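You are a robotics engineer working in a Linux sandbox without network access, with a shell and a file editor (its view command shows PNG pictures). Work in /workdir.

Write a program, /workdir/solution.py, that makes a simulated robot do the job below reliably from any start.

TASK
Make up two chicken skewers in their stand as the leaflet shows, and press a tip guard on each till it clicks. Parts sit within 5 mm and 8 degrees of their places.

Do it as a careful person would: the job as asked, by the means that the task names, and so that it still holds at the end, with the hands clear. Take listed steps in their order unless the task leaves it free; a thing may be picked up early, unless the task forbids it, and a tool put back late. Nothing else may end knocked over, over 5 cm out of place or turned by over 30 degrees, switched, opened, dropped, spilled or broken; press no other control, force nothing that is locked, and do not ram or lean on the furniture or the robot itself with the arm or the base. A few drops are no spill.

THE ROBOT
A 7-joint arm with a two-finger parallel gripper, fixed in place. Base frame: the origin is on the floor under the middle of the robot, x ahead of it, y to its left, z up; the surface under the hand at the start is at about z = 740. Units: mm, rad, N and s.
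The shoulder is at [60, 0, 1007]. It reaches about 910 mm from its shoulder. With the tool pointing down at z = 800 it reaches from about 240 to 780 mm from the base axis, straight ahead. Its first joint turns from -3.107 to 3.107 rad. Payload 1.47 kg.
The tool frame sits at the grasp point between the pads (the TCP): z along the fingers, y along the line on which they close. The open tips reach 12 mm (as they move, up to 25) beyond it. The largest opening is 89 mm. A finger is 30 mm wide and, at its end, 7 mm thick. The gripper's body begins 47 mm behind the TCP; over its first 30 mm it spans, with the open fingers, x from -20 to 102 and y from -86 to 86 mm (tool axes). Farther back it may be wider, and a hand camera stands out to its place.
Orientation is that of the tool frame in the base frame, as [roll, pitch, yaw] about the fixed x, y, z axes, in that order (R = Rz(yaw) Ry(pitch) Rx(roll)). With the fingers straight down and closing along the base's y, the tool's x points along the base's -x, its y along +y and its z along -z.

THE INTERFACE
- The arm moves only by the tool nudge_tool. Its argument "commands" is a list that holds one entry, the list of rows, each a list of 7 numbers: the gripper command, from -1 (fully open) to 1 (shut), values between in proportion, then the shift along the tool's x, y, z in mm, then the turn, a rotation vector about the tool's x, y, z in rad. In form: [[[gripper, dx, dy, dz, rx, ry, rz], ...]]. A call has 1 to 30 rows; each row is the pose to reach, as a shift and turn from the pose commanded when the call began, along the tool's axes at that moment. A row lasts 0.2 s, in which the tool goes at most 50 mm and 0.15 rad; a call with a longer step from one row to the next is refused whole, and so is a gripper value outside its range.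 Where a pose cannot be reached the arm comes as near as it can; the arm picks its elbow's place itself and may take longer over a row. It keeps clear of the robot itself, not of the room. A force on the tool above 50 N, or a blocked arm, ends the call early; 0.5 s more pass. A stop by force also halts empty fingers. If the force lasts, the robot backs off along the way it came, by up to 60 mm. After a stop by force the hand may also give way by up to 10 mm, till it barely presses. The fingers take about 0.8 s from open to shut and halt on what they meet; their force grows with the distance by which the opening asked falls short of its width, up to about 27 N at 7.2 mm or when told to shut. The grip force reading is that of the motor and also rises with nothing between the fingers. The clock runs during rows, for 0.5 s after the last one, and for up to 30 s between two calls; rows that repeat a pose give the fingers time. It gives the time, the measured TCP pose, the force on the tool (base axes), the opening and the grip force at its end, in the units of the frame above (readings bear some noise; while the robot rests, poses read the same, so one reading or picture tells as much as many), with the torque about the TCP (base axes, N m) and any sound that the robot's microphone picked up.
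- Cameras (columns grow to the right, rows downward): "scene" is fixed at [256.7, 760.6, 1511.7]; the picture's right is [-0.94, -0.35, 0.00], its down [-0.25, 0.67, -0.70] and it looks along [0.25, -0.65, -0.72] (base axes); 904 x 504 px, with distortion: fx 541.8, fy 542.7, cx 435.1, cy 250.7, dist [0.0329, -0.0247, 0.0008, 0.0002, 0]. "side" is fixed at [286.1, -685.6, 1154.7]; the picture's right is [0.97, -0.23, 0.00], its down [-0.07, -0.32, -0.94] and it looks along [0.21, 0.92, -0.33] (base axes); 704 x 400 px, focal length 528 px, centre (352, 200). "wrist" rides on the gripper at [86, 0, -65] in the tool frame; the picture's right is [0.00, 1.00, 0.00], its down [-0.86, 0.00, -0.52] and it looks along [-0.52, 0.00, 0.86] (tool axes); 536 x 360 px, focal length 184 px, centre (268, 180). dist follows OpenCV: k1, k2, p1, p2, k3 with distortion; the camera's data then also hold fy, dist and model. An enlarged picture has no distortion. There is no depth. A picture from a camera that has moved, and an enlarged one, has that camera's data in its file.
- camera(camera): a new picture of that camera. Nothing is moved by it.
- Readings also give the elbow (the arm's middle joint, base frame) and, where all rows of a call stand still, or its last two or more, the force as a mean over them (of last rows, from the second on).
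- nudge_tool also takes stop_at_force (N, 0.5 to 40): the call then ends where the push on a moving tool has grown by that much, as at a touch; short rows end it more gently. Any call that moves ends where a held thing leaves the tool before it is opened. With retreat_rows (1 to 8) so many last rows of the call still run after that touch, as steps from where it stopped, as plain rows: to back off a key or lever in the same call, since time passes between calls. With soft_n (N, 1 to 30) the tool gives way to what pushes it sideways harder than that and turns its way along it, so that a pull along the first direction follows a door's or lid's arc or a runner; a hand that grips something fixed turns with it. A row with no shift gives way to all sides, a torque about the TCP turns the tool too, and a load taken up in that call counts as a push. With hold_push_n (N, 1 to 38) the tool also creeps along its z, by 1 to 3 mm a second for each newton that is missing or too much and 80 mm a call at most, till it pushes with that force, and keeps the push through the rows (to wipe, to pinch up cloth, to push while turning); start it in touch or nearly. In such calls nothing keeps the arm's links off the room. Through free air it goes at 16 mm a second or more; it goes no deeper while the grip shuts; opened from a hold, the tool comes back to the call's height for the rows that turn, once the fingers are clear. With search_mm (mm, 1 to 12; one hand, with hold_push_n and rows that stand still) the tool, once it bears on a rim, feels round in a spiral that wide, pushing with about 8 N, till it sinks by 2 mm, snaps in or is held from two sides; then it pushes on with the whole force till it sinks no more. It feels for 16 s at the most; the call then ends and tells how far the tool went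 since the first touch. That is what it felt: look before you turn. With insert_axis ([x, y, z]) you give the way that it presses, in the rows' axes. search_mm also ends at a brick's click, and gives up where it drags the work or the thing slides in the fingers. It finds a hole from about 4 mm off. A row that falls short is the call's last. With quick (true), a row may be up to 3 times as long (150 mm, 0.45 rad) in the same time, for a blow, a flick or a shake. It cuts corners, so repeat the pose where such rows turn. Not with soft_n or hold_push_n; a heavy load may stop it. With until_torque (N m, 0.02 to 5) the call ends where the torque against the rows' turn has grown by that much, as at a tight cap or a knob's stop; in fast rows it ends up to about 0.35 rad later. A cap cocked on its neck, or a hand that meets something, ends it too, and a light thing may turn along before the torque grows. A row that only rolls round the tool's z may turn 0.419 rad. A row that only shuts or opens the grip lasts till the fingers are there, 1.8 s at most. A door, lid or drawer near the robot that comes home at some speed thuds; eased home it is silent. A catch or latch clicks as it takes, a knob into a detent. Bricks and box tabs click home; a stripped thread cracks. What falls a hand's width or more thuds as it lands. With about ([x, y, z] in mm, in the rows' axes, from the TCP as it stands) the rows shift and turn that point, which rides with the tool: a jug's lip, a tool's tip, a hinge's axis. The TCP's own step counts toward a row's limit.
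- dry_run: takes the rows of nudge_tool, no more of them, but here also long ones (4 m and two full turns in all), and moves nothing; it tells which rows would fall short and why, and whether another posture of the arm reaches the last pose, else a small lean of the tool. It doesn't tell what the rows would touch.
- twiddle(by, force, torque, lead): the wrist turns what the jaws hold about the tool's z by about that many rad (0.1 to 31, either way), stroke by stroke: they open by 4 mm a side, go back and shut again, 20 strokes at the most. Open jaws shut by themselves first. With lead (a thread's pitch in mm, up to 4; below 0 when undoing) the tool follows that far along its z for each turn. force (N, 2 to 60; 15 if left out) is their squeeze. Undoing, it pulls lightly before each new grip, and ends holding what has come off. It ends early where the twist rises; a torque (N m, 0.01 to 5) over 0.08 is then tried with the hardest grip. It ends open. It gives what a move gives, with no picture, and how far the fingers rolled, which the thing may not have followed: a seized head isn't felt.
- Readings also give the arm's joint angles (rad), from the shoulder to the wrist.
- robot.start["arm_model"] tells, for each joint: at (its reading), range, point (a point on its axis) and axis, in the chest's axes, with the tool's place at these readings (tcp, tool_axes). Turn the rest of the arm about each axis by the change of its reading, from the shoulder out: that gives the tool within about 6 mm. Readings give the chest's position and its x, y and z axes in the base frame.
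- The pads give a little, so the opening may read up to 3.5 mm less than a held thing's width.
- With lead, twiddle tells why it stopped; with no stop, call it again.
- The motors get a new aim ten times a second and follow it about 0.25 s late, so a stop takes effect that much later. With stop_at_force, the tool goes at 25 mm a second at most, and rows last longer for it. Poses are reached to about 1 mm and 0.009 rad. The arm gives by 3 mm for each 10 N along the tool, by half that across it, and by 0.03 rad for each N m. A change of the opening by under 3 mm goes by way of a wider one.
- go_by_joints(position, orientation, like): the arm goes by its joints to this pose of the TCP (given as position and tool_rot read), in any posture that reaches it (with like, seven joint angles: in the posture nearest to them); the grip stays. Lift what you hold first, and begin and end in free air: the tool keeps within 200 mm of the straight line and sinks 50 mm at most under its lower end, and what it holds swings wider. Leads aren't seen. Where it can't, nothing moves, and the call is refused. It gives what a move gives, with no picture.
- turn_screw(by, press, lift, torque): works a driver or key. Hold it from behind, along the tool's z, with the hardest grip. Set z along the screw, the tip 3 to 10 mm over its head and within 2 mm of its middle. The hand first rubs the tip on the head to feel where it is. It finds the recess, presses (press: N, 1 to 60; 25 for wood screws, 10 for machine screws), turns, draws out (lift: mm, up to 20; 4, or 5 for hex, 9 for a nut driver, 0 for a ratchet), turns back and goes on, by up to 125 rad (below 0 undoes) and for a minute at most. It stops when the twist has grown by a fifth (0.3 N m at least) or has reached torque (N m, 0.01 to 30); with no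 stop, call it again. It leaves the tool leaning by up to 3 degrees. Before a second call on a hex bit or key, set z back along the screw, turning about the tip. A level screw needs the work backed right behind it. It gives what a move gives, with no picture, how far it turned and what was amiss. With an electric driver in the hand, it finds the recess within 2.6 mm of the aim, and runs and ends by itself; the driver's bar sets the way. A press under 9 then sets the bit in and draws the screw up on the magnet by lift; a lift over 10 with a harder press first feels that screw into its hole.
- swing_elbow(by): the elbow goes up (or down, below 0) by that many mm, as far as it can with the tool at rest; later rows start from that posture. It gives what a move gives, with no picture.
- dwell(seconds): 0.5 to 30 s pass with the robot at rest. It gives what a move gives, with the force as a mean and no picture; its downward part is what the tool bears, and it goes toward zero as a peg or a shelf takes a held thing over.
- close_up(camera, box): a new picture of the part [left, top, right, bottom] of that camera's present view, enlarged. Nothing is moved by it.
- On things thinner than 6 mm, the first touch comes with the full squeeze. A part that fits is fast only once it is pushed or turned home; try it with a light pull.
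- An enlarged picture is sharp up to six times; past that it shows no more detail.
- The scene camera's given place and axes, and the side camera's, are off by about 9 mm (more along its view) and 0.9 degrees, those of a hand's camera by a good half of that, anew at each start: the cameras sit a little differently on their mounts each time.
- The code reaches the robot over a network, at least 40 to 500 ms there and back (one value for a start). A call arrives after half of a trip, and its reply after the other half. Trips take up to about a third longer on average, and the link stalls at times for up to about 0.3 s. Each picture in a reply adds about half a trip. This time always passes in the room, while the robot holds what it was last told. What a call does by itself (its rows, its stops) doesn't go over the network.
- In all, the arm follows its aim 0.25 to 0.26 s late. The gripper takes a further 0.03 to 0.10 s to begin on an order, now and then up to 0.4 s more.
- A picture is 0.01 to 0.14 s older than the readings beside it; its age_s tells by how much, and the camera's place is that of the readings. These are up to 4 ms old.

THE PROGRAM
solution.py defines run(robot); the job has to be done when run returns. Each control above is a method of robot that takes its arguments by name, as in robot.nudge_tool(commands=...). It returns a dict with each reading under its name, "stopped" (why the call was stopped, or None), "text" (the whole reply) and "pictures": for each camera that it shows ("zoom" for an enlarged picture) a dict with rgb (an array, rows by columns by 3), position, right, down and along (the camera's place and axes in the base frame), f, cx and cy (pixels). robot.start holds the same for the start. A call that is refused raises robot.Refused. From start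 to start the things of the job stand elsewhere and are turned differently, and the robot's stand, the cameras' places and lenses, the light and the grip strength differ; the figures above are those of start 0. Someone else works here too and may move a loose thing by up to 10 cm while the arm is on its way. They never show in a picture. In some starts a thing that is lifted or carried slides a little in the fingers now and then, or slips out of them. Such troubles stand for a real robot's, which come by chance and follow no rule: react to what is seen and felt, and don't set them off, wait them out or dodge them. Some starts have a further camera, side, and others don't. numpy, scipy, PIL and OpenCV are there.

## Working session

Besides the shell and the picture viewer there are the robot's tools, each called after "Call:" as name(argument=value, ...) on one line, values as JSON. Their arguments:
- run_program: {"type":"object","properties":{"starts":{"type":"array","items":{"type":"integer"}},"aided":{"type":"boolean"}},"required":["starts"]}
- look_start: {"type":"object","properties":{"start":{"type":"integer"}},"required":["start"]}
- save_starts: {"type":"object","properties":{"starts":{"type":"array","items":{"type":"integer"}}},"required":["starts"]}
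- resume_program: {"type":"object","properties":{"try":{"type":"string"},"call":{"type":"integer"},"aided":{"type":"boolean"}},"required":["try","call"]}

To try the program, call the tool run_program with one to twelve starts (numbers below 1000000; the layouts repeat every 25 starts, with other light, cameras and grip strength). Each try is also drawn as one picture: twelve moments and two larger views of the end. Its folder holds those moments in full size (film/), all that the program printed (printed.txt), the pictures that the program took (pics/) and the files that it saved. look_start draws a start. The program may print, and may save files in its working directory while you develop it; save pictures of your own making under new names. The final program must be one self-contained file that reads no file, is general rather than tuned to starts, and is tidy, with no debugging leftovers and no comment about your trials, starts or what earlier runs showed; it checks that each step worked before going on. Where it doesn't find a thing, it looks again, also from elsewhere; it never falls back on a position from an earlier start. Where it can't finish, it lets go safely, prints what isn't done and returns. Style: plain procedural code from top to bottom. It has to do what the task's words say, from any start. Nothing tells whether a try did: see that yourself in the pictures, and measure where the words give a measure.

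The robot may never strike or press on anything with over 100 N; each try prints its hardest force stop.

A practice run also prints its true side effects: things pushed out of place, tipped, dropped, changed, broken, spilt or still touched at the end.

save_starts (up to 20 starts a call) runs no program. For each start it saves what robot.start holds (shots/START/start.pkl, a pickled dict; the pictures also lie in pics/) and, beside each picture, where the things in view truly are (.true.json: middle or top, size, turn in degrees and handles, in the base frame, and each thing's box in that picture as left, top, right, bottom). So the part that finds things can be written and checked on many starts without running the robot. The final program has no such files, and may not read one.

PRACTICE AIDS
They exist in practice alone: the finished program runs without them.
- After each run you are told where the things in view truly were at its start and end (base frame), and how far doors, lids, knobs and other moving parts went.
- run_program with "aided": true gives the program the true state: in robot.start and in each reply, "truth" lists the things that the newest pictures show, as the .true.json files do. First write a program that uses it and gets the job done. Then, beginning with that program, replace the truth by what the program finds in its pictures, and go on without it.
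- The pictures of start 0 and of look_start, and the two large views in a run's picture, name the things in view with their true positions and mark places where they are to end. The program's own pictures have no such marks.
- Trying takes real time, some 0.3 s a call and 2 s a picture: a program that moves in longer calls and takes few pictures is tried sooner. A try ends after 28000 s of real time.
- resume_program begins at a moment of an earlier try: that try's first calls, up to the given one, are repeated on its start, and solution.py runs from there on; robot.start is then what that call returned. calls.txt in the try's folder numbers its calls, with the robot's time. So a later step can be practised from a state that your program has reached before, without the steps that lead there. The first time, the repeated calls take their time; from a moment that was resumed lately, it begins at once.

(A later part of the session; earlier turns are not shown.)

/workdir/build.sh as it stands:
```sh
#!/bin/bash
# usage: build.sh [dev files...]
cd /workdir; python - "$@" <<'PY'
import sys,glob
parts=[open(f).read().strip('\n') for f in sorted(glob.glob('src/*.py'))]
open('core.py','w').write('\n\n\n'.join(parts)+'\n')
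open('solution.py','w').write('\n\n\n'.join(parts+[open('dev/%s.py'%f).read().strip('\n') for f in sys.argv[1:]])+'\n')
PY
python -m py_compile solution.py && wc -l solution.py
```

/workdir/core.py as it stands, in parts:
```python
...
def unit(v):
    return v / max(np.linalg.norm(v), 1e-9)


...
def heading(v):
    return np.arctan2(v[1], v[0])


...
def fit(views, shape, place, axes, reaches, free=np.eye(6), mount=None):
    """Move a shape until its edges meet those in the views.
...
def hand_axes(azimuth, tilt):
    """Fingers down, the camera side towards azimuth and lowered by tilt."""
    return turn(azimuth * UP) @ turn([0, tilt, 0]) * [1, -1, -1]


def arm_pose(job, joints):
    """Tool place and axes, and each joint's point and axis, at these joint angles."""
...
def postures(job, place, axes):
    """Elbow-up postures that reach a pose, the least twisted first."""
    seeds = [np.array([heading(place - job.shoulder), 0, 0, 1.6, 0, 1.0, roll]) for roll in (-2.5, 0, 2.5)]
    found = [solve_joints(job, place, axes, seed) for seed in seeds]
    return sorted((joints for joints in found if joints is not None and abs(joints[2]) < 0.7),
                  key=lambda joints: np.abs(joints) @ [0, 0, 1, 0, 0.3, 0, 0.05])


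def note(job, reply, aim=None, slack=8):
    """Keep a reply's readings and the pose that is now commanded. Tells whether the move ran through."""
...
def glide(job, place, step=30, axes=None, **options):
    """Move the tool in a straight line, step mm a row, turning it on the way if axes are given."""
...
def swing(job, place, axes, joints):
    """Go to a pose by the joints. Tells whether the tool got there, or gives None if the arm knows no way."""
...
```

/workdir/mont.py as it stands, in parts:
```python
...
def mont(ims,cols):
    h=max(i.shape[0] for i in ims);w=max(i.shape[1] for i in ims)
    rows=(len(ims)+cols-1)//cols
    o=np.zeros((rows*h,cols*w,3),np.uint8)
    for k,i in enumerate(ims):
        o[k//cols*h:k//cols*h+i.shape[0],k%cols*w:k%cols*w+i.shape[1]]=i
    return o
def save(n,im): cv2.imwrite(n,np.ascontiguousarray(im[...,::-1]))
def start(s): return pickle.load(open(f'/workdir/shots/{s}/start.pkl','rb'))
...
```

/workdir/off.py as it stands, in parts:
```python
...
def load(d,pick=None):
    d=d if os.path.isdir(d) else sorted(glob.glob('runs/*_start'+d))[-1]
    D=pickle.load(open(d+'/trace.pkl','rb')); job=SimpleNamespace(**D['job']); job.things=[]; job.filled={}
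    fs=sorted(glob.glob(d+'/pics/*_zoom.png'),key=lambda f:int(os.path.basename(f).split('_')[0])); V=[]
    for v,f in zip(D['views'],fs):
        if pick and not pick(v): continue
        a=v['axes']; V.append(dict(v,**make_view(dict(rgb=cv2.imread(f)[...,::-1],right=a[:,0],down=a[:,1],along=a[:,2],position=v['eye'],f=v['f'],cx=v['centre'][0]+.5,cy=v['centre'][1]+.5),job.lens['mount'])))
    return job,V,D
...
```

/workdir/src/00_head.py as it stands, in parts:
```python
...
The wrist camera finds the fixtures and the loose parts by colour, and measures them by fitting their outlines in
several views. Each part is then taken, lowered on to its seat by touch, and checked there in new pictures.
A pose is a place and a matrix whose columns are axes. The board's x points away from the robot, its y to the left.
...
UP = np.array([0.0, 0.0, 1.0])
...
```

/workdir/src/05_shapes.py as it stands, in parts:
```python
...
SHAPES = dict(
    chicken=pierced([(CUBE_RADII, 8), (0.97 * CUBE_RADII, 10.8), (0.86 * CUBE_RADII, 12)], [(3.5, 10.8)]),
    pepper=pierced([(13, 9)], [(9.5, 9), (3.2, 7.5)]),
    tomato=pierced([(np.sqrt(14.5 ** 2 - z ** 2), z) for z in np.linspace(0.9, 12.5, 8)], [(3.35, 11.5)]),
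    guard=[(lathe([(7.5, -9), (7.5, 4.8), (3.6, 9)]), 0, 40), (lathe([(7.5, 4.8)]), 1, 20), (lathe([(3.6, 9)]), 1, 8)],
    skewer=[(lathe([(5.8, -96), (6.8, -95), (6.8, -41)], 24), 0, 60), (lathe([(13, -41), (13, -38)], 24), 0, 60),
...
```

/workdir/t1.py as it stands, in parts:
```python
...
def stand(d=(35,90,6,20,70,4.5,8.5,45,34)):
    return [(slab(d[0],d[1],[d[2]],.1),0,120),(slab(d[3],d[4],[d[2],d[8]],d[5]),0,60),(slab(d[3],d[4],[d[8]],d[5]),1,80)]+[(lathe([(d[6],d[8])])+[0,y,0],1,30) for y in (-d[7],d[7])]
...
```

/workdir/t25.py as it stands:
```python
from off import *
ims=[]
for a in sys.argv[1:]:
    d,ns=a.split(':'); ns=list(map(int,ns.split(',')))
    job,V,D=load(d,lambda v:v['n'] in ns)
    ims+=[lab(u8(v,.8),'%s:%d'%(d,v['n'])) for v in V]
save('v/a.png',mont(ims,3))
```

```bash
cd /workdir && grep -v "fit see_held" runs/029_start30/trace.txt | awk '/SEATED skewer/{f=1} f' | cut -c1-230 | head -50; echo; grep -v "fit see_held" runs/029_start31/trace.txt | grep -n "REFUSED" | head -8 | cut -c1-330
```

```text
NOT_SEATED skewer TRUTH skewer d[1.1 1.  0.3] yaw-29 tilt0 stand [620.72 239.32 753.65] [[620.0, 240.0, 771.0]]
pose skewer [45, 46, 47] [ 591.71 -139.7   772.45] tilt90 q0.53 TRUTH skewer d[-0.7  0.7 -1.4] yaw-90 tilt90
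pose skewer [48, 49, 50] [ 593.33 -140.17  771.07] tilt90 q0.48 TRUTH skewer d[-2.3  1.2 -0.1] yaw-90 tilt90
plan skewer [ 525.34 -140.83  771.43] cost0.2 hold [ 8.8   0.   18.37] tilt78 az -179->-120 open 25.9 goal [620.04 284.31 856.65]
  #115 t154 pick_up/set_fingers/glide [522.5, 25.9, 1046.6] F [0.2, -0.2, -0.2] gap 26.1  {'mean force': [-0.09, 0.09, 0.03]}
  #116 t158 come_above/travel/swing [606.3, -139.8, 1045.8] F [0.0, 0.5, 0.2] gap 26.1  
  #117 t160 pick_up/come_above/glide [607.1, -141.3, 843.8] F [-0.7, 0.1, 0.0] gap 26.1  
   view 51 ['pick_up'] TRUTH skewer d[-2.3  1.2 -0.1] yaw-90 tilt90
   fit pick_up q0.46 [-0.2  -0.03 -0.03]
   fit pick_up q0.48 [ 0.08 -0.07  0.  ]
  #119 t163 pick_up/pick_up/glide [605.1, -140.3, 787.4] F [0.0, -0.1, 0.6] gap 26.1  
  #120 t164 pick_up/set_fingers/glide [605.2, -139.9, 787.1] F [0.3, 0.8, -0.2] gap 3.9  {'mean force': [0.28, 0.4, -0.03]}
   view 52 ['see_held'] TRUTH skewer d[-2.1  0.  -0. ] yaw-90 tilt90
held skewer [ 9.01 -0.44 18.46] moved [ 0.68 -0.44  0.17] turned [ 0.1   0.18 -0.43]
  #122 t166 pick_up/withdraw/glide [605.5, -142.2, 842.5] F [0.4, 0.6, -1.2] gap 3.9  
  #123 t168 pick_up/withdraw/glide [606.2, -139.6, 1044.9] F [-0.1, 0.4, 0.0] gap 3.9  
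  #124 t172 come_above/travel/swing [611.9, 270.8, 1142.6] F [-0.3, 0.3, -0.6] gap 3.9  
  #125 t174 deliver/come_above/glide [619.6, 271.8, 1023.4] F [-0.2, -1.5, -1.1] gap 3.7 stopped in row 7: the force on the tool passed its limit at 67 N (the readings are from af {'stops so far': '1, the hardest at 67 N'}
  #126 t175 deliver/come_above/glide [611.6, 270.8, 1145.2] F [0.5, 0.1, 0.0] gap 3.7  {'stops so far': '1, the hardest at 67 N'}
  #127 t178 come_above/travel/swing [606.4, -140.0, 1046.0] F [-1.0, -0.2, -0.4] gap 3.7  {'stops so far': '1, the hardest at 67 N'}
  #128 t181 set_down/come_above/glide [605.9, -140.9, 841.2] F [0.2, 0.0, -1.2] gap 3.7  {'stops so far': '1, the hardest at 67 N'}
  #129 t183 add_part/set_down/glide [606.4, -139.8, 786.6] F [0.3, 0.0, -0.1] gap 3.7  {'stops so far': '1, the hardest at 67 N'}
  #130 t185 set_down/set_fingers/glide [606.5, -139.6, 786.9] F [-0.6, 0.4, -0.3] gap 25.9  {'mean force': [0.02, 0.02, 0.07], 'stops so far': '1, the hardest at 67 N'}
  #131 t186 set_down/withdraw/glide [606.4, -139.8, 841.2] F [-0.6, -0.6, 0.1] gap 25.9  {'stops so far': '1, the hardest at 67 N'}
  #132 t189 set_down/withdraw/glide [606.6, -141.4, 1046.9] F [-0.6, 0.0, 1.2] gap 25.9  {'stops so far': '1, the hardest at 67 N'}
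SET_DOWN
NEWPLACE ('steel skewer', 624.0, -139.0, 771.0) -91.0 84
survey ch1.07 ch1.05 ch1.05 ch1.03 ch1.03 ch1.02 gu1.02 gu0.57 gu0.50 gu0.48 gu0.47 gu0.46 gu0.45 pe1.10 pe1.04 sk1.02 to1.00 to0.98
pose skewer [66, 67, 68] [ 625.63 -139.67  772.26] tilt84 q0.56 TRUTH skewer d[-1.6  0.7 -1.3] yaw-91 tilt84
pose skewer [69, 70, 71] [ 626.51 -140.46  772.54] tilt84 q0.45 TRUTH skewer d[-2.5  1.5 -1.5] yaw-91 tilt84
plan NONE skewer [ 558.91 -141.64  765.25]
plan NONE skewer [ 558.91 -141.64  765.25]
survey ch1.09 ch1.08 ch1.07 ch1.05 ch1.04 ch1.03 gu0.98 gu0.57 gu0.49 gu0.47 gu0.46 gu0.46 gu0.45 pe1.19 pe1.13 sk1.00 to1.04 to1.04
pose skewer [85, 86, 87] [ 624.95 -139.38  770.98] tilt84 q0.56 TRUTH skewer d[-0.9  0.4  0. ] yaw-91 tilt84
pose skewer [88, 89, 90] [ 626.55 -140.35  771.47] tilt84 q0.54 TRUTH skewer d[-2.6  1.4 -0.5] yaw-91 tilt84
plan NONE skewer [ 558.96 -141.52  764.16]
plan NONE skewer [ 558.96 -141.52  764.16]
survey ch1.04 ch1.04 ch1.04 ch1.03 ch1.03 ch1.02 gu0.98 gu0.65 gu0.58 gu0.48 gu0.46 gu0.45 pe1.12 pe1.06 to1.03 to0.95
SLIDE_FAILED GAVE UP skewer no skewer was found that the hand can take
  #233 t317 let_go/glide [467.0, 538.0, 1076.6] F [0.2, 0.1, -0.9] gap 25.9  {'stops so far': '1, the hardest at 67 N'}
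cpu 42.417725473999994

354:   REFUSED go_by_joints add_part/add_part/deliver/come_above/travel/swing {'position': array([ 469.16,   39.52, 1050.  ]), 'like': array([-0.08, -0.23, -0.11,  2.13,  0.55,  1.35,  1.32]), 'orientation': array([ 3.14,  0.56, -1.66])} it found no way there; nothing moved
355:   REFUSED go_by_joints add_part/add_part/deliver/come_above/travel/swing_high/swing {'position': array([ 413.59,  -76.88, 1189.35]), 'like': array([-0.21, -0.3 ,  0.  ,  1.7 ,  0.  ,  1.75,  0.32]), 'orientation': array([ 3.14,  0.01, -0.53])} it found no way there; nothing moved
356:   REFUSED go_by_joints add_part/add_part/deliver/come_above/travel/swing {'position': array([ 469.16,   39.52, 1050.  ]), 'like': array([-0.08, -0.23, -0.11,  2.13,  0.55,  1.35,  1.32]), 'orientation': array([ 3.14,  0.56, -1.66])} it found no way there; nothing moved
357:   REFUSED go_by_joints add_part/add_part/deliver/come_above/travel/swing {'position': array([ 469.16,   39.52, 1050.  ]), 'like': array([ 0.41, -0.28, -0.54,  2.14,  0.43,  1.29,  1.42]), 'orientation': array([ 3.14,  0.56, -1.66])} it found no way there; nothing moved
358:   REFUSED go_by_joints add_part/add_part/deliver/come_above/travel/swing {'position': array([ 469.16,   39.52, 1050.  ]), 'like': array([ 0.79, -0.39, -0.85,  2.15,  0.29,  1.23,  1.54]), 'orientation': array([ 3.14,  0.56, -1.66])} it found no way there; nothing moved
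359:   REFUSED go_by_joints add_part/add_part/deliver/come_above/travel/swing {'position': array([ 469.16,   39.52, 1050.  ]), 'like': array([-0.59, -0.25,  0.34,  2.11,  0.64,  1.41,  1.24]), 'orientation': array([ 3.14,  0.56, -1.66])} it found no way there; nothing moved
360:   REFUSED go_by_joints add_part/add_part/deliver/come_above/travel/swing {'position': array([ 469.16,   39.52, 1050.  ]), 'like': array([-1.05, -0.32,  0.73,  2.1 ,  0.75,  1.5 ,  1.15]), 'orientation': array([ 3.14,  0.56, -1.66])} it found no way there; nothing moved
361:   REFUSED go_by_joints add_part/add_part/deliver/come_above/travel/swing_high/swing {'position': array([ 420.61,  -29.63, 1189.35]), 'like': array([-0.08, -0.3 ,  0.  ,  1.7 ,  0.  ,  1.75,  1.32]), 'orientation': array([ 3.13,  0.  , -1.4 ])} it found no way there; nothing moved
```

```bash
cd /workdir && grep -v "fit see_held" runs/029_start31/trace.txt | sed -n '322,353p;362,372p' | cut -c1-260; sed -n '1,3p' runs/029_start31/calls.txt | cut -c1-200
```

```text
  #567 t891 pick_up/come_above/glide [407.0, 200.7, 845.2] F [0.6, -0.1, 0.4] gap 51.1  
   view 222 ['pick_up'] TRUTH chicken d[-0.2 -1.8  1.1] yaw13 tilt90
   fit pick_up q0.42 [0.14 0.03 0.43]
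   fit pick_up q0.41 [ 0.2  -0.12  0.  ]
  #569 t894 pick_up/pick_up/glide [406.4, 200.2, 791.0] F [-0.2, 0.3, 0.5] gap 51.1  
  #570 t896 pick_up/set_fingers/glide [406.3, 200.2, 790.8] F [-0.3, -0.1, 0.4] gap 36.4  {'mean force': [0.08, -0.04, -0.2]}
   view 223 ['see_held'] TRUTH chicken d[-0.2 -1.8  0.7] yaw13 tilt90
held chicken [ 0.09  0.2  23.12] moved [-0.    0.2  -0.03] turned [ 0.   -0.23 -0.  ]
  #572 t898 pick_up/withdraw/glide [406.3, 200.4, 846.9] F [0.4, 0.0, -0.3] gap 36.4  
  #573 t900 pick_up/withdraw/glide [406.1, 201.4, 1050.6] F [0.4, 0.6, -1.4] gap 36.4  
  #574 t905 come_above/travel/swing [435.7, -283.6, 1050.5] F [0.7, 0.3, 0.5] gap 36.4  
  #575 t907 set_down/come_above/glide [436.6, -284.4, 815.7] F [-0.1, 0.4, -0.4] gap 36.4  
  #576 t910 add_part/set_down/glide [436.3, -283.5, 781.8] F [0.7, -0.2, 0.0] gap 36.4  
  #577 t911 set_down/set_fingers/glide [436.0, -283.5, 781.4] F [-0.1, 0.1, 0.5] gap 50.9  {'mean force': [-0.22, 0.12, -0.26]}
  #578 t912 set_down/withdraw/glide [434.9, -282.5, 814.8] F [-0.8, -0.2, 0.7] gap 50.9  
  #579 t915 set_down/withdraw/glide [436.8, -283.1, 1049.5] F [0.3, 0.1, 0.1] gap 50.9  
SET_DOWN
NEWPLACE ('chicken cube', 420.0, -293.0, 766.0) 80.0 180
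pose chicken [226, 227, 228] [317.67 284.88 765.72] tilt0 q0.70 TRUTH chicken d[ 0.3 -1.9  0.3] yaw-44 tilt0
plan chicken [317.67 284.88 765.72] cost0.8 hold [ 4. -0. 20.] tilt32 az -134->-95 open 43.1 goal [469.79  46.7  872.72]
  #590 t934 pick_up/set_fingers/glide [393.2, 306.3, 1046.7] F [-0.1, 0.3, 0.7] gap 42.5  {'mean force': [0.14, -0.02, 0.09]}
  #591 t938 come_above/travel/swing [312.3, 279.7, 1047.3] F [0.5, -0.1, 0.2] gap 42.5  
  #592 t940 pick_up/come_above/glide [312.3, 279.8, 838.9] F [-0.8, 0.5, -0.2] gap 42.5  
   view 229 ['pick_up'] TRUTH chicken d[ 0.3 -1.9  0.3] yaw-44 tilt0
   fit pick_up q0.55 [ 0.16 -0.34  0.  ]
   fit pick_up q0.64 [ 0.19 -0.23  0.  ]
  #594 t944 pick_up/pick_up/glide [312.5, 279.1, 784.5] F [-0.1, -0.6, -0.6] gap 42.5  
  #595 t945 pick_up/set_fingers/glide [312.5, 279.1, 784.6] F [-0.2, 0.3, 0.2] gap 28.8  {'mean force': [-0.29, -0.23, 0.03]}
   view 230 ['see_held'] TRUTH chicken d[-0.8 -0.5  0.3] yaw-44 tilt0
held chicken [ 3.22 -0.06 20.21] moved [-0.36 -0.06  0.18] turned [ 0.03  1.08 -0.02]
  #597 t948 pick_up/withdraw/glide [312.0, 278.7, 838.7] F [-0.2, -0.5, -0.4] gap 28.8  
  #598 t950 pick_up/withdraw/glide [313.5, 279.7, 1046.0] F [0.2, -0.6, 0.1] gap 28.8  
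   REFUSED go_by_joints add_part/add_part/set_down/come_above/travel/swing {'position': array([ 312.63,  279.72, 1047.32]), 'like': array([ 1.45, -0.88, -0.5 ,  2.63, -0.68,  0.85, -2.59]), 'orientation': array([-3.14,  0.56, -2.34])} it found no way there; no
   REFUSED go_by_joints add_part/add_part/set_down/come_above/travel/swing_high/swing {'position': array([ 367.79,  190.53, 1189.35]), 'like': array([ 0.55, -0.3 ,  0.  ,  1.7 ,  0.  ,  1.75, -1.64]), 'orientation': array([-3.13, -0.  ,  2.19])} it found no wa
   REFUSED go_by_joints add_part/add_part/set_down/come_above/travel/swing {'position': array([ 312.63,  279.72, 1047.32]), 'like': array([ 1.45, -0.88, -0.5 ,  2.63, -0.68,  0.85, -2.59]), 'orientation': array([-3.14,  0.56, -2.34])} it found no way there; no
   REFUSED go_by_joints add_part/add_part/set_down/come_above/travel/swing {'position': array([ 312.63,  279.72, 1047.32]), 'like': array([ 1.19, -0.81, -0.29,  2.66, -0.41,  0.74, -2.79]), 'orientation': array([-3.14,  0.56, -2.34])} it found no way there; no
   REFUSED go_by_joints add_part/add_part/set_down/come_above/travel/swing {'position': array([ 312.63,  279.72, 1047.32]), 'like': array([ 1.04, -0.79, -0.17,  2.67, -0.26,  0.71, -2.9 ]), 'orientation': array([-3.14,  0.56, -2.34])} it found no way there; no
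   REFUSED go_by_joints add_part/add_part/set_down/come_above/travel/swing {'position': array([ 312.63,  279.72, 1047.32]), 'like': array([ 1.69, -1.  , -0.64,  2.61, -0.88,  1.  , -2.43]), 'orientation': array([-3.14,  0.56, -2.34])} it found no way there; no
   REFUSED go_by_joints add_part/add_part/set_down/come_above/travel/swing {'position': array([ 312.63,  279.72, 1047.32]), 'like': array([ 1.87, -1.12, -0.71,  2.59, -1.02,  1.15, -2.33]), 'orientation': array([-3.14,  0.56, -2.34])} it found no way there; no
   REFUSED go_by_joints add_part/add_part/set_down/come_above/travel/swing_high/swing {'position': array([ 102.02,  359.57, 1189.35]), 'like': array([ 1.45, -0.3 ,  0.  ,  1.7 ,  0.  ,  1.75, -2.59]), 'orientation': array([-3.14, -0.01, -2.24])} it found no wa
SET_DOWN
SLIDE_FAILED GAVE UP chicken the chicken would not go on
   REFUSED go_by_joints add_part/add_part/choose_plan/examine/scan/look/travel/swing {'position': array([ 504.52,  -94.42, 1047.  ]), 'like': array([-0.21, -0.29,  0.  ,  2.18, -0.  ,  0.98,  0.  ]), 'orientation': array([ 3.14, -0.26, -0.21])} it found no way
1 5.7 s go_by_joints
2 5.9 s close_up
3 7.8 s go_by_joints
```

```bash
cd /workdir && grep "best is_seated skewer" runs/029_start30/trace.txt; for k in skewer guard chicken pepper tomato; do echo $k; grep -h -A2 "best is_seated $k" runs/02[0-9]*/trace.txt | grep "^   best" | grep -o "q-\?[0-9.]*" | tr -d q | sort -n | head -42 | tr '\n' ' '; echo; done; python t25.py 30:37,38,39,40,41,42
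```

```text
   best is_seated skewer q0.05 [0.06 1.17 1.72]
   best is_seated skewer q0.12 [-0.06  2.36 -0.17]
skewer
-0.12 -0.11 -0.11 -0.11 -0.11 -0.11 -0.11 -0.10 -0.10 -0.10 -0.10 -0.10 -0.10 -0.09 -0.09 -0.08 0.05 0.12 0.15 0.18 0.18 0.19 0.19 0.19 0.20 0.20 0.20 0.20 0.20 0.20 0.20 0.20 0.21 0.21 0.21 0.21 0.22 0.22 0.22 0.22 0.22 0.23 
guard
-0.12 -0.09 -0.07 -0.06 -0.04 -0.04 -0.04 -0.03 -0.03 -0.03 -0.02 -0.02 -0.02 -0.02 -0.02 -0.02 -0.01 -0.01 -0.01 -0.00 -0.00 0.00 0.00 0.00 0.02 0.02 0.02 0.03 0.04 0.04 0.04 0.05 0.36 0.38 0.41 0.42 0.43 0.43 0.43 0.44 0.45 0.46 
chicken
-0.04 -0.03 -0.03 -0.02 -0.02 -0.02 -0.02 -0.01 -0.01 -0.01 -0.00 -0.00 0.00 0.01 0.01 0.01 0.02 0.02 0.02 0.05 0.39 0.40 0.40 0.43 0.43 0.43 0.44 0.44 0.45 0.45 0.45 0.46 0.46 0.46 0.46 0.46 0.47 0.47 0.48 0.48 0.48 0.48 
pepper
-0.05 -0.04 -0.04 -0.03 -0.03 -0.02 -0.02 -0.01 -0.01 -0.01 -0.01 -0.01 -0.00 -0.00 0.00 0.00 0.00 0.01 0.01 0.01 0.01 0.02 0.02 0.02 0.02 0.02 0.03 0.03 0.04 0.04 0.04 0.05 0.06 0.06 0.43 0.46 0.47 0.47 0.48 0.49 0.49 0.49 
tomato
-0.07 -0.06 -0.05 -0.05 -0.05 -0.04 -0.04 -0.04 -0.04 -0.04 -0.03 -0.03 -0.03 -0.03 -0.02 -0.01 -0.01 -0.01 -0.01 -0.01 -0.01 -0.00 0.01 0.02 0.03 0.03 0.04 0.04 0.06 0.06 0.44 0.48 0.51 0.51 0.52 0.54 0.54 0.56 0.57 0.57 0.58 0.58 
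```

View /workdir/v/a.png

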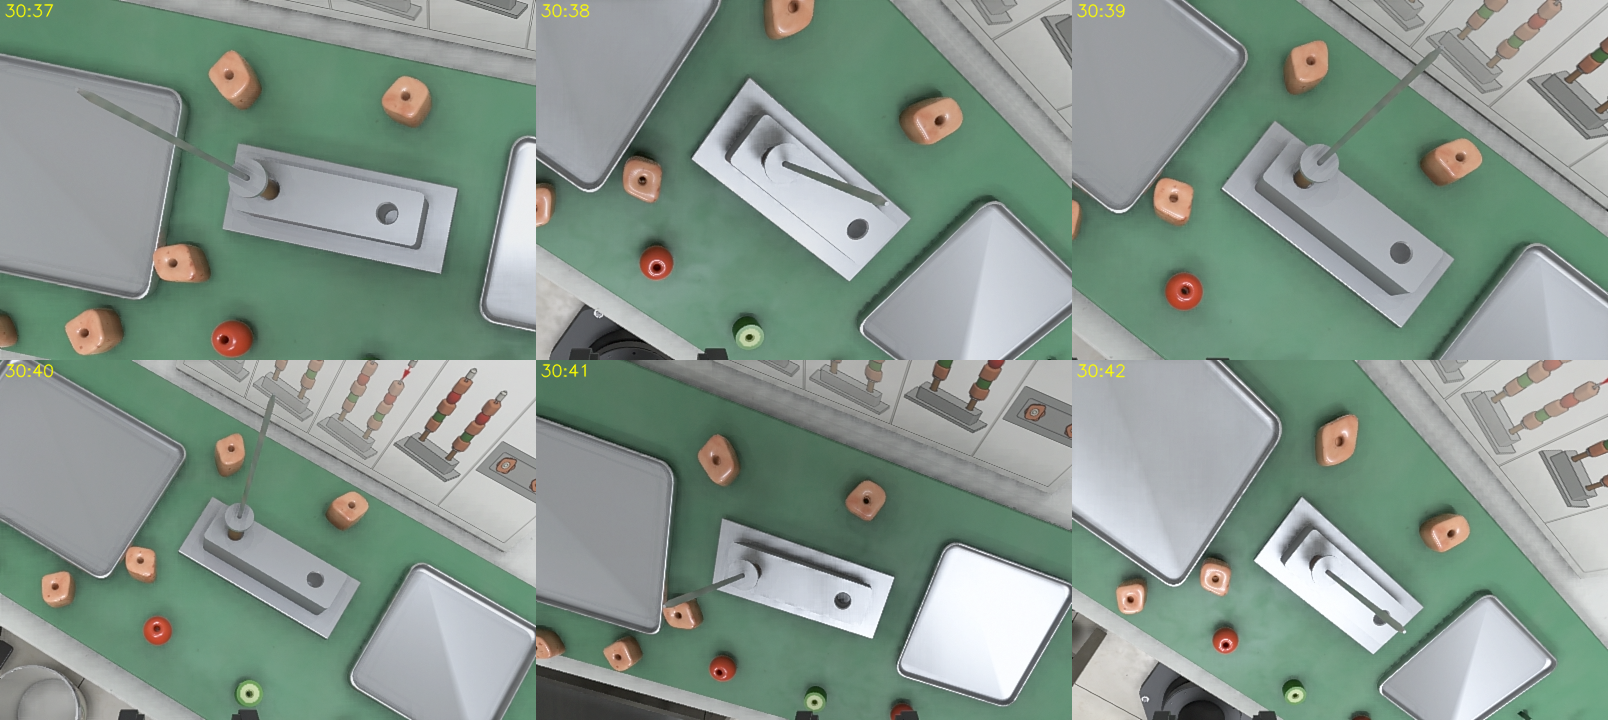

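```bash
cd /workdir && cat > dev/stuck.py <<'E'
def run(robot):
    job=SimpleNamespace(robot=robot,opening=0,clicked=False)
    note(job,robot.start); print(robot.start['joint angles'],robot.start['elbow'],job.place)
    goal=np.array([504.52,-94.42,1047.]); axes=Rotation.from_euler('xyz',[3.14,-.26,-.21]).as_matrix(); like=np.array([-0.21,-0.29,0,2.18,0,0.98,0])
    for i in range(8):
        r=swing(job,goal,axes,like); print(i,r)
        if r is not None: break
        print(glide(job,job.place+10*UP+15*unit((job.place-[60,0,0])*[1,1,0]),10),job.reading['joint angles'],job.place)
E
./build.sh stuck
cat > t45.py <<'E'
from off import *
import re
out={}
for d in sorted(glob.glob('runs/02[0-9]*'))[int(sys.argv[1])::2]:
    job,V,D=load(d,lambda v:v['n']<110 and 'is_seated' in v['stack'] and 'follow_stand' not in v['stack'] and abs(v['target'][2]-822.5)<1.6)
    for i in range(0,len(V),3):
        W=V[i:i+3]; goal=(3*W[0]['target']-job.stand[0])/2
        there=any(t['name']=='steel skewer' and np.linalg.norm(t['centre']-goal)<6 for v in W for t in v['truth'])
        if any(t['name']=='chicken cube' and t['centre'][2]>800 for v in W for t in v['truth']): continue
        S=SHAPES['skewer']
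        for name,sh,re_ in (('all',S,[6,4,3,2,1.5,1]),('rod',S[2:],[6,4,3,2,1.5,1]),('rod3',S[2:],[3,2,1.5,1]),('rodc3',S[1:],[3,2,1.5,1]),('all3',S,[3,2,1.5,1])):
            p,R,q=fit(W,sh,goal,np.eye(3),re_); out.setdefault((name,there),[]).append((q,abs(p-goal)[2]))
for k,v in sorted(out.items()): v=np.array(v); print(k,len(v),np.sort(v[:,0])[:4],np.median(v[:,0]).round(2),v.max(0))
E
(python t45.py 0 > /tmp/a & python t45.py 1; wait; cat /tmp/a)
```

```text
1177 solution.py
('all', False) 10 [-0.12 -0.11 -0.11 -0.11] -0.1 [-0.08  7.34]
('all', True) 40 [0.1  0.13 0.18 0.19] 0.24 [0.31 4.  ]
('all3', False) 10 [-0.12 -0.11 -0.11 -0.11] -0.11 [-0.08  4.26]
('all3', True) 40 [0.1  0.12 0.18 0.19] 0.24 [0.31 3.97]
('rod', False) 10 [-0.18 -0.18 -0.17 -0.16] -0.16 [-0.12  1.66]
('rod', True) 40 [0.22 0.33 0.45 0.51] 0.66 [0.77 2.13]
('rod3', False) 10 [-0.17 -0.17 -0.17 -0.17] -0.16 [-0.14  1.07]
('rod3', True) 40 [0.34 0.41 0.45 0.51] 0.66 [0.77 2.1 ]
('rodc3', False) 10 [-0.15 -0.15 -0.14 -0.14] -0.14 [-0.1   1.73]
('rodc3', True) 40 [0.16 0.2  0.31 0.31] 0.38 [0.48 3.96]
('all', False) 6 [-0.11 -0.11 -0.1  -0.1 ] -0.1 [-0.09  7.45]
('all', True) 40 [0.15 0.18 0.2  0.2 ] 0.24 [0.29 1.7 ]
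('all3', False) 6 [-0.12 -0.11 -0.11 -0.1 ] -0.1 [-0.09  4.16]
('all3', True) 40 [0.15 0.18 0.2  0.2 ] 0.24 [0.29 1.57]
('rod', False) 6 [-0.17 -0.16 -0.16 -0.15] -0.15 [-0.12  2.57]
('rod', True) 40 [0.44 0.45 0.52 0.55] 0.67 [0.75 1.11]
('rod3', False) 6 [-0.18 -0.18 -0.16 -0.14] -0.15 [-0.13  0.71]
('rod3', True) 40 [0.44 0.45 0.52 0.55] 0.67 [0.75 1.11]
('rodc3', False) 6 [-0.15 -0.14 -0.14 -0.13] -0.13 [-0.12  1.01]
('rodc3', True) 40 [0.25 0.29 0.32 0.33] 0.39 [0.45 1.41]
```

Call:
resume_program(try="029_start31", call=598)

```text
start 31: the program ran to its end; ended at 961 s after 16 calls; force stops 0; side effects: skewer chicken14 is still touched; picture: runs/030_start31/film.png
truly, at the start (base frame, mm): steel skewer middle [441.0, -230.0, 771.0], turned -90.0 degrees; chicken cube middle [382.0, 128.0, 766.0], turned 161.0 degrees; green pepper ring middle [374.0, 24.0, 763.0], turned 69.0 degrees; chicken cube middle [306.0, 342.0, 766.0], turned 151.0 degrees; cherry tomato middle [570.0, -230.0, 766.0], turned 112.0 degrees; chicken cube middle [569.0, 113.0, 766.0], turned -57.0 degrees; steel skewer middle [441.0, -290.0, 771.0], turned -90.0 degrees; chicken cube middle [495.0, 210.0, 766.0], turned 179.0 degrees; green pepper ring middle [388.0, -112.0, 763.0], turned -79.0 degrees; chicken cube middle [394.0, 210.0, 766.0], turned 90.0 degrees; cherry tomato middle [570.0, -110.0, 767.0], turned 104.0 degrees; chicken cube middle [318.0, 283.0, 766.0], turned -44.0 degrees; tip guard middle [302.0, -196.0, 763.0], turned -103.0 degrees; tip guard middle [285.0, -137.0, 749.0], turned -55.0 degrees; skewer stand middle [470.0, 90.0, 771.0], turned -90.0 degrees; long green board middle [450.0, 90.0, 756.0], turned -90.0 degrees
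truly, at the end (base frame, mm): steel skewer middle [470.0, 135.0, 857.0], turned 27.0 degrees; chicken cube middle [470.0, 136.0, 873.0], turned -40.0 degrees; green pepper ring middle [470.0, 46.0, 852.0], turned -66.0 degrees; chicken cube middle [306.0, 342.0, 766.0], turned 151.0 degrees; cherry tomato middle [570.0, -230.0, 766.0], turned 112.0 degrees; chicken cube middle [470.0, 136.0, 831.0], turned -89.0 degrees; steel skewer middle [470.0, 45.0, 857.0], turned -10.0 degrees; chicken cube middle [469.0, 45.0, 831.0], turned 124.0 degrees; green pepper ring middle [470.0, 136.0, 852.0], turned -168.0 degrees; chicken cube middle [420.0, -293.0, 766.0], turned 80.0 degrees; cherry tomato middle [570.0, -110.0, 766.0], turned 104.0 degrees; chicken cube middle [391.0, 374.0, 1120.0], turned -44.0 degrees; tip guard middle [302.0, -196.0, 763.0], turned -103.0 degrees; tip guard middle [285.0, -137.0, 749.0], turned -55.0 degrees; steel meat tray middle [450.0, 340.0, 760.0], turned -90.0 degrees
[-0.346, -0.548, 0.745, 2.187, -2.424, -0.929, -0.691] [-40.1, 74.5, 1276.9] [ 313.6  279.8 1046. ]
0 None
True [-0.4, -0.51, 0.81, 2.105, -2.447, -0.942, -0.644] [ 323.2  291.4 1057.4]
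1 None
True [-0.459, -0.473, 0.88, 2.023, -2.473, -0.958, -0.597] [ 332.   301.9 1068.9]
2 None
True [-0.531, -0.436, 0.963, 1.936, -2.503, -0.977, -0.548] [ 341.1  312.4 1080.2]
3 None
True [-0.62, -0.401, 1.065, 1.847, -2.536, -0.997, -0.496] [ 350.   323.3 1091.2]
4 None
True [-0.733, -0.372, 1.189, 1.751, -2.564, -1.023, -0.447] [ 358.8  334.3 1103.1]
5 None
True [-0.885, -0.358, 1.337, 1.649, -2.578, -1.058, -0.412] [ 368.3  345.7 1115. ]
6 None
True [-1.058, -0.377, 1.48, 1.543, -2.555, -1.108, -0.401] [ 376.9  357.5 1127. ]
7 None
True [-1.22, -0.422, 1.588, 1.431, -2.505, -1.171, -0.403] [ 385.8  369.2 1138.7]
```

```bash
cd /workdir && python - <<'E'
import pickle
D=pickle.load(open('runs/029_start30/trace.pkl','rb'))['job']
import numpy as np
open('dev/stuck.py','w').write('''
def run(robot):
    np.set_printoptions(precision=2,suppress=True)
    job=SimpleNamespace(robot=robot,opening=0,clicked=False)
    job.arm={k:np.array(v) for k,v in %r.items()}; job.chest=np.array(robot.start['chest position']); job.shoulder=job.chest+job.arm['point'][0]
    note(job,robot.start); j0=np.array(robot.start['joint angles']); here=job.place,job.axes
    print(arm_pose(job,j0)[0],job.place, job.arm['range'].T)
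    raised=np.array([j0[0],-.3,0,1.7,0,1.75,j0[6]])
    for b in np.linspace(j0,raised,7)[1:]:
        p,R=arm_pose(job,b)[:2]; print(p,swing(job,p,R,b),b,job.reading['joint angles'])
    like=np.array([1.45,-0.88,-0.5,2.63,-0.68,0.85,-2.59])
    for i in range(2):
        p=np.array([393.2,306.3,1046.7]); R=hand_axes(heading(p-job.shoulder),-.26+.4*i); j=postures(job,p,R)[0]
        print('to look',swing(job,p,R,j),job.reading['joint angles'])
        print('to pick',swing(job,*here,like),job.reading['joint angles'],job.reading['text'][:200])
        print('back',swing(job,p,R,j),job.reading['joint angles'])
'''%{k:v.tolist() for k,v in D['arm'].items()})
E
./build.sh stuck
```

```text
1184 solution.py
```

Call:
resume_program(try="029_start31", call=598)

```text
start 31: the program ran to its end; ended at 954 s after 12 calls; force stops 0; side effects: skewer chicken14 is still touched; picture: runs/031_start31/film.png
truly, at the start (base frame, mm): steel skewer middle [441.0, -230.0, 771.0], turned -90.0 degrees; chicken cube middle [382.0, 128.0, 766.0], turned 161.0 degrees; green pepper ring middle [374.0, 24.0, 763.0], turned 69.0 degrees; chicken cube middle [306.0, 342.0, 766.0], turned 151.0 degrees; cherry tomato middle [570.0, -230.0, 766.0], turned 112.0 degrees; chicken cube middle [569.0, 113.0, 766.0], turned -57.0 degrees; steel skewer middle [441.0, -290.0, 771.0], turned -90.0 degrees; chicken cube middle [495.0, 210.0, 766.0], turned 179.0 degrees; green pepper ring middle [388.0, -112.0, 763.0], turned -79.0 degrees; chicken cube middle [394.0, 210.0, 766.0], turned 90.0 degrees; cherry tomato middle [570.0, -110.0, 767.0], turned 104.0 degrees; chicken cube middle [318.0, 283.0, 766.0], turned -44.0 degrees; tip guard middle [302.0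, -196.0, 763.0], turned -103.0 degrees; tip guard middle [285.0, -137.0, 749.0], turned -55.0 degrees; skewer stand middle [470.0, 90.0, 771.0], turned -90.0 degrees; long green board middle [450.0, 90.0, 756.0], turned -90.0 degrees
truly, at the end (base frame, mm): steel skewer middle [470.0, 135.0, 857.0], turned 27.0 degrees; chicken cube middle [470.0, 136.0, 873.0], turned -40.0 degrees; green pepper ring middle [470.0, 46.0, 852.0], turned -66.0 degrees; chicken cube middle [306.0, 342.0, 766.0], turned 151.0 degrees; cherry tomato middle [570.0, -230.0, 766.0], turned 112.0 degrees; chicken cube middle [470.0, 136.0, 831.0], turned -89.0 degrees; steel skewer middle [470.0, 45.0, 857.0], turned -10.0 degrees; chicken cube middle [469.0, 45.0, 831.0], turned 124.0 degrees; green pepper ring middle [470.0, 136.0, 852.0], turned -168.0 degrees; chicken cube middle [420.0, -293.0, 766.0], turned 80.0 degrees; cherry tomato middle [570.0, -110.0, 766.0], turned 104.0 degrees; chicken cube middle [465.0, 321.0, 1169.0], turned -63.0 degrees; tip guard middle [302.0, -196.0, 763.0], turned -103.0 degrees; tip guard middle [285.0, -137.0, 749.0], turned -55.0 degrees; steel meat tray middle [450.0, 340.0, 760.0], turned -90.0 degrees
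[ 313.33  280.03 1045.84] [ 313.6  279.8 1046. ] [[-3.05 -2.02 -3.05 -0.05 -3.05 -1.66 -3.05]
 [ 3.05  2.06  3.05  3.16  3.05  3.11  3.05]]
[ 452.68  311.92 1180.16] True [-0.35 -0.51  0.62  2.11 -2.02 -0.48 -0.69] [-0.344, -0.506, 0.621, 2.105, -2.023, -0.482, -0.688]
[ 559.26  209.3  1321.28] None [-0.35 -0.47  0.5   2.02 -1.62 -0.04 -0.69] [-0.344, -0.506, 0.621, 2.105, -2.023, -0.482, -0.688]
[ 592.17   27.32 1379.61] None [-0.35 -0.42  0.37  1.94 -1.21  0.41 -0.69] [-0.344, -0.506, 0.621, 2.105, -2.023, -0.482, -0.688]
[ 552.26 -126.21 1334.78] None [-0.35 -0.38  0.25  1.86 -0.81  0.86 -0.69] [-0.344, -0.506, 0.621, 2.105, -2.023, -0.482, -0.688]
[ 476.08 -174.75 1243.74] None [-0.35 -0.34  0.12  1.78 -0.4   1.3  -0.69] [-0.344, -0.506, 0.621, 2.105, -2.023, -0.482, -0.688]
[ 400.44 -122.58 1189.42] None [-0.35 -0.3   0.    1.7   0.    1.75 -0.69] [-0.344, -0.506, 0.621, 2.105, -2.023, -0.482, -0.688]
to look None [-0.344, -0.506, 0.621, 2.105, -2.023, -0.482, -0.688]
to pick None [-0.344, -0.506, 0.621, 2.105, -2.023, -0.482, -0.688] clock: 951.2
position: [452.6, 312.5, 1180.1]
tool_rot: [2.639, 1.091, -3.127]
wrist_force: [0.1, 0.4, 0.1]
torque: [-0.03, -0.05, -0.01]
finger_gap: 28.8
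grasp_force: 28.1
joint angles: [-0.344, -0.5
back None [-0.344, -0.506, 0.621, 2.105, -2.023, -0.482, -0.688]
to look None [-0.344, -0.506, 0.621, 2.105, -2.023, -0.482, -0.688]
to pick None [-0.344, -0.506, 0.621, 2.105, -2.023, -0.482, -0.688] clock: 951.2
position: [452.6, 312.5, 1180.1]
tool_rot: [2.639, 1.091, -3.127]
wrist_force: [0.1, 0.4, 0.1]
torque: [-0.03, -0.05, -0.01]
finger_gap: 28.8
grasp_force: 28.1
joint angles: [-0.344, -0.5
back None [-0.344, -0.506, 0.621, 2.105, -2.023, -0.482, -0.688]
```

```bash
cd /workdir && python - <<'E'
s=open('dev/stuck.py').read()
s=s[:s.index("    print(arm_pose")]+'''
    def go(name,p,R,like=None):
        k={} if like is None else dict(like=list(map(float,like)))
        try: note(job,robot.go_by_joints(position=p.tolist(),orientation=Rotation.from_matrix(R).as_euler('xyz').tolist(),**k)); print(name,'ok',job.reading['clock'],job.reading['joint angles']); return True
        except robot.Refused as e: print(name,e)
    p=np.array([393.2,306.3,1046.7]); R=hand_axes(heading(p-job.shoulder),-.26); j=postures(job,p,R)[0]
    go('same flipped',*here,j0)
    go('look like',p,R,j)
    go('look any',p,R)
    go('look like',p,R,j)
    cur=np.array(job.reading['joint angles'])
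    for b in ([0,-.3,0,1.9,-2.4,-.9,-.7],[0,-.3,0,1.9,-2.4,-.35,-.7],[0,-.3,0,1.9,-2.4,.35,-.7],[0,-.3,0,1.9,-1.2,.35,-.7],[0,-.3,0,1.9,0,.35,-.7],[0,-.3,0,1.7,0,1.75,-.7]):
        b=np.array(b); go(str(b),*arm_pose(job,b)[:2],b)
    go('look like',p,R,j)
    go('pick',*here,[1.45,-0.88,-0.5,2.63,-0.68,0.85,-2.59])
    go('look like',p,R,j)
'''
open('dev/stuck.py','w').write(s)
E
./build.sh stuck
```

```text
1190 solution.py
```

Call:
resume_program(try="029_start31", call=598)

```text
start 31: the program ran to its end; ended at 958 s after 13 calls; force stops 0; side effects: skewer chicken14 is still touched; picture: runs/032_start31/film.png
truly, at the start (base frame, mm): steel skewer middle [441.0, -230.0, 771.0], turned -90.0 degrees; chicken cube middle [382.0, 128.0, 766.0], turned 161.0 degrees; green pepper ring middle [374.0, 24.0, 763.0], turned 69.0 degrees; chicken cube middle [306.0, 342.0, 766.0], turned 151.0 degrees; cherry tomato middle [570.0, -230.0, 766.0], turned 112.0 degrees; chicken cube middle [569.0, 113.0, 766.0], turned -57.0 degrees; steel skewer middle [441.0, -290.0, 771.0], turned -90.0 degrees; chicken cube middle [495.0, 210.0, 766.0], turned 179.0 degrees; green pepper ring middle [388.0, -112.0, 763.0], turned -79.0 degrees; chicken cube middle [394.0, 210.0, 766.0], turned 90.0 degrees; cherry tomato middle [570.0, -110.0, 767.0], turned 104.0 degrees; chicken cube middle [318.0, 283.0, 766.0], turned -44.0 degrees; tip guard middle [302.0, -196.0, 763.0], turned -103.0 degrees; tip guard middle [285.0, -137.0, 749.0], turned -55.0 degrees; skewer stand middle [470.0, 90.0, 771.0], turned -90.0 degrees; long green board middle [450.0, 90.0, 756.0], turned -90.0 degrees
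truly, at the end (base frame, mm): steel skewer middle [470.0, 135.0, 857.0], turned 27.0 degrees; chicken cube middle [470.0, 136.0, 873.0], turned -40.0 degrees; green pepper ring middle [470.0, 46.0, 852.0], turned -66.0 degrees; chicken cube middle [306.0, 342.0, 766.0], turned 151.0 degrees; cherry tomato middle [570.0, -230.0, 766.0], turned 112.0 degrees; chicken cube middle [470.0, 136.0, 831.0], turned -89.0 degrees; steel skewer middle [470.0, 45.0, 857.0], turned -10.0 degrees; chicken cube middle [469.0, 45.0, 831.0], turned 124.0 degrees; green pepper ring middle [470.0, 136.0, 852.0], turned -168.0 degrees; chicken cube middle [420.0, -293.0, 766.0], turned 80.0 degrees; cherry tomato middle [570.0, -110.0, 766.0], turned 104.0 degrees; chicken cube middle [400.0, 313.0, 1030.0], turned 133.0 degrees; tip guard middle [302.0, -196.0, 763.0], turned -103.0 degrees; tip guard middle [285.0, -137.0, 749.0], turned -55.0 degrees; steel meat tray middle [450.0, 340.0, 760.0], turned -90.0 degrees; skewer stand middle [470.0, 90.0, 771.0], turned -90.0 degrees
same flipped ok 950.7 [-0.344, -0.548, 0.742, 2.189, -2.423, -0.927, -0.691]
look like it found no way there; nothing moved
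look any ok 955.5 [-1.445, -0.52, 1.709, 1.567, -2.496, -1.276, 2.62]
look like it found no way there; nothing moved
[ 0.  -0.3  0.   1.9 -2.4 -0.9 -0.7] it found no way there; nothing moved
[ 0.   -0.3   0.    1.9  -2.4  -0.35 -0.7 ] it found no way there; nothing moved
[ 0.   -0.3   0.    1.9  -2.4   0.35 -0.7 ] it found no way there; nothing moved
[ 0.   -0.3   0.    1.9  -1.2   0.35 -0.7 ] it found no way there; nothing moved
[ 0.   -0.3   0.    1.9   0.    0.35 -0.7 ] it found no way there; nothing moved
[ 0.   -0.3   0.    1.7   0.    1.75 -0.7 ] it found no way there; nothing moved
look like it found no way there; nothing moved
pick it found no way there; nothing moved
look like it found no way there; nothing moved
```

```bash
cd /workdir && python - <<'E'
from mont import *
s=start(31); save('v/a.png',mont([p['rgb'] for k,p in s['pictures'].items() if k!='wrist'],2))
s=open('dev/stuck.py').read()
s=s[:s.index("    go('same")]+'''
    b=j0.copy()
    for k,v in ((5,-.5),(5,-.25),(5,.25),(5,.5),(4,-1.6),(4,-.8),(4,0),(5,1)):
        b[k]=v; go(str(b)+str(arm_pose(job,b)[0]),*arm_pose(job,b)[:2],b)
    go('look like',p,R,j)
    go('pick',*here,[1.45,-0.88,-0.5,2.63,-0.68,0.85,-2.59])
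    go('look like',p,R,j)
'''
open('dev/stuck.py','w').write(s)
E
./build.sh stuck
```

```text
1187 solution.py
```

Call:
resume_program(try="029_start31", call=598)

```text
start 31: the program ran to its end; ended at 972 s after 11 calls; force stops 0; side effects: skewer chicken14 is still touched; picture: runs/033_start31/film.png
truly, at the start (base frame, mm): steel skewer middle [441.0, -230.0, 771.0], turned -90.0 degrees; chicken cube middle [382.0, 128.0, 766.0], turned 161.0 degrees; green pepper ring middle [374.0, 24.0, 763.0], turned 69.0 degrees; chicken cube middle [306.0, 342.0, 766.0], turned 151.0 degrees; cherry tomato middle [570.0, -230.0, 766.0], turned 112.0 degrees; chicken cube middle [569.0, 113.0, 766.0], turned -57.0 degrees; steel skewer middle [441.0, -290.0, 771.0], turned -90.0 degrees; chicken cube middle [495.0, 210.0, 766.0], turned 179.0 degrees; green pepper ring middle [388.0, -112.0, 763.0], turned -79.0 degrees; chicken cube middle [394.0, 210.0, 766.0], turned 90.0 degrees; cherry tomato middle [570.0, -110.0, 767.0], turned 104.0 degrees; chicken cube middle [318.0, 283.0, 766.0], turned -44.0 degrees; tip guard middle [302.0, -196.0, 763.0], turned -103.0 degrees; tip guard middle [285.0, -137.0, 749.0], turned -55.0 degrees; skewer stand middle [470.0, 90.0, 771.0], turned -90.0 degrees; long green board middle [450.0, 90.0, 756.0], turned -90.0 degrees
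truly, at the end (base frame, mm): steel skewer middle [470.0, 135.0, 857.0], turned 27.0 degrees; chicken cube middle [470.0, 136.0, 873.0], turned -40.0 degrees; green pepper ring middle [470.0, 46.0, 852.0], turned -66.0 degrees; chicken cube middle [306.0, 342.0, 766.0], turned 151.0 degrees; cherry tomato middle [570.0, -230.0, 766.0], turned 112.0 degrees; chicken cube middle [470.0, 136.0, 831.0], turned -89.0 degrees; steel skewer middle [470.0, 45.0, 857.0], turned -10.0 degrees; chicken cube middle [469.0, 45.0, 831.0], turned 124.0 degrees; green pepper ring middle [470.0, 136.0, 852.0], turned -168.0 degrees; chicken cube middle [420.0, -293.0, 766.0], turned 80.0 degrees; cherry tomato middle [570.0, -110.0, 766.0], turned 104.0 degrees; chicken cube middle [400.0, 312.0, 1029.0], turned 132.0 degrees; tip guard middle [302.0, -196.0, 763.0], turned -103.0 degrees; tip guard middle [285.0, -137.0, 749.0], turned -55.0 degrees; steel meat tray middle [450.0, 340.0, 760.0], turned -90.0 degrees; skewer stand middle [470.0, 90.0, 771.0], turned -90.0 degrees
[-0.35 -0.55  0.74  2.19 -2.42 -0.5  -0.69][ 416.75  285.99 1082.69] ok 951.1 [-0.351, -0.553, 0.745, 2.194, -2.405, -0.497, -0.707]
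[-0.35 -0.55  0.74  2.19 -2.42 -0.25 -0.69][ 467.6   281.22 1121.91] ok 952.3 [-0.363, -0.559, 0.749, 2.192, -2.377, -0.26, -0.737]
[-0.35 -0.55  0.74  2.19 -2.42  0.25 -0.69][ 533.97  255.01 1227.92] ok 953.8 [-0.314, -0.534, 0.723, 2.192, -2.41, 0.264, -0.719]
[-0.35 -0.55  0.74  2.19 -2.42  0.5  -0.69][ 545.36  235.19 1288.12] ok 955.1 [-0.311, -0.532, 0.719, 2.187, -2.423, 0.506, -0.714]
[-0.35 -0.55  0.74  2.19 -1.6   0.5  -0.69][ 547.79  204.99 1260.06] ok 956.9 [-0.316, -0.534, 0.728, 2.187, -1.609, 0.517, -0.691]
[-0.35 -0.55  0.74  2.19 -0.8   0.5  -0.69][ 540.72  203.33 1220.56] ok 958.7 [-0.325, -0.538, 0.731, 2.185, -0.824, 0.51, -0.674]
[-0.35 -0.55  0.74  2.19  0.    0.5  -0.69][ 528.64  230.08 1193.16] ok 960.5 [-0.326, -0.538, 0.73, 2.185, -0.019, 0.499, -0.677]
[-0.35 -0.55  0.74  2.19  0.    1.   -0.69][ 467.07  171.62 1097.66] ok 962.0 [-0.372, -0.562, 0.763, 2.187, 0.024, 1.005, -0.709]
look like ok 964.1 [0.714, -0.291, 0.026, 2.19, 0.012, 0.983, -0.01]
pick ok 967.9 [1.429, -0.869, -0.483, 2.635, -0.654, 0.829, -2.608]
look like ok 971.7 [0.733, -0.291, 0.009, 2.194, 0.002, 0.976, -0.002]
```

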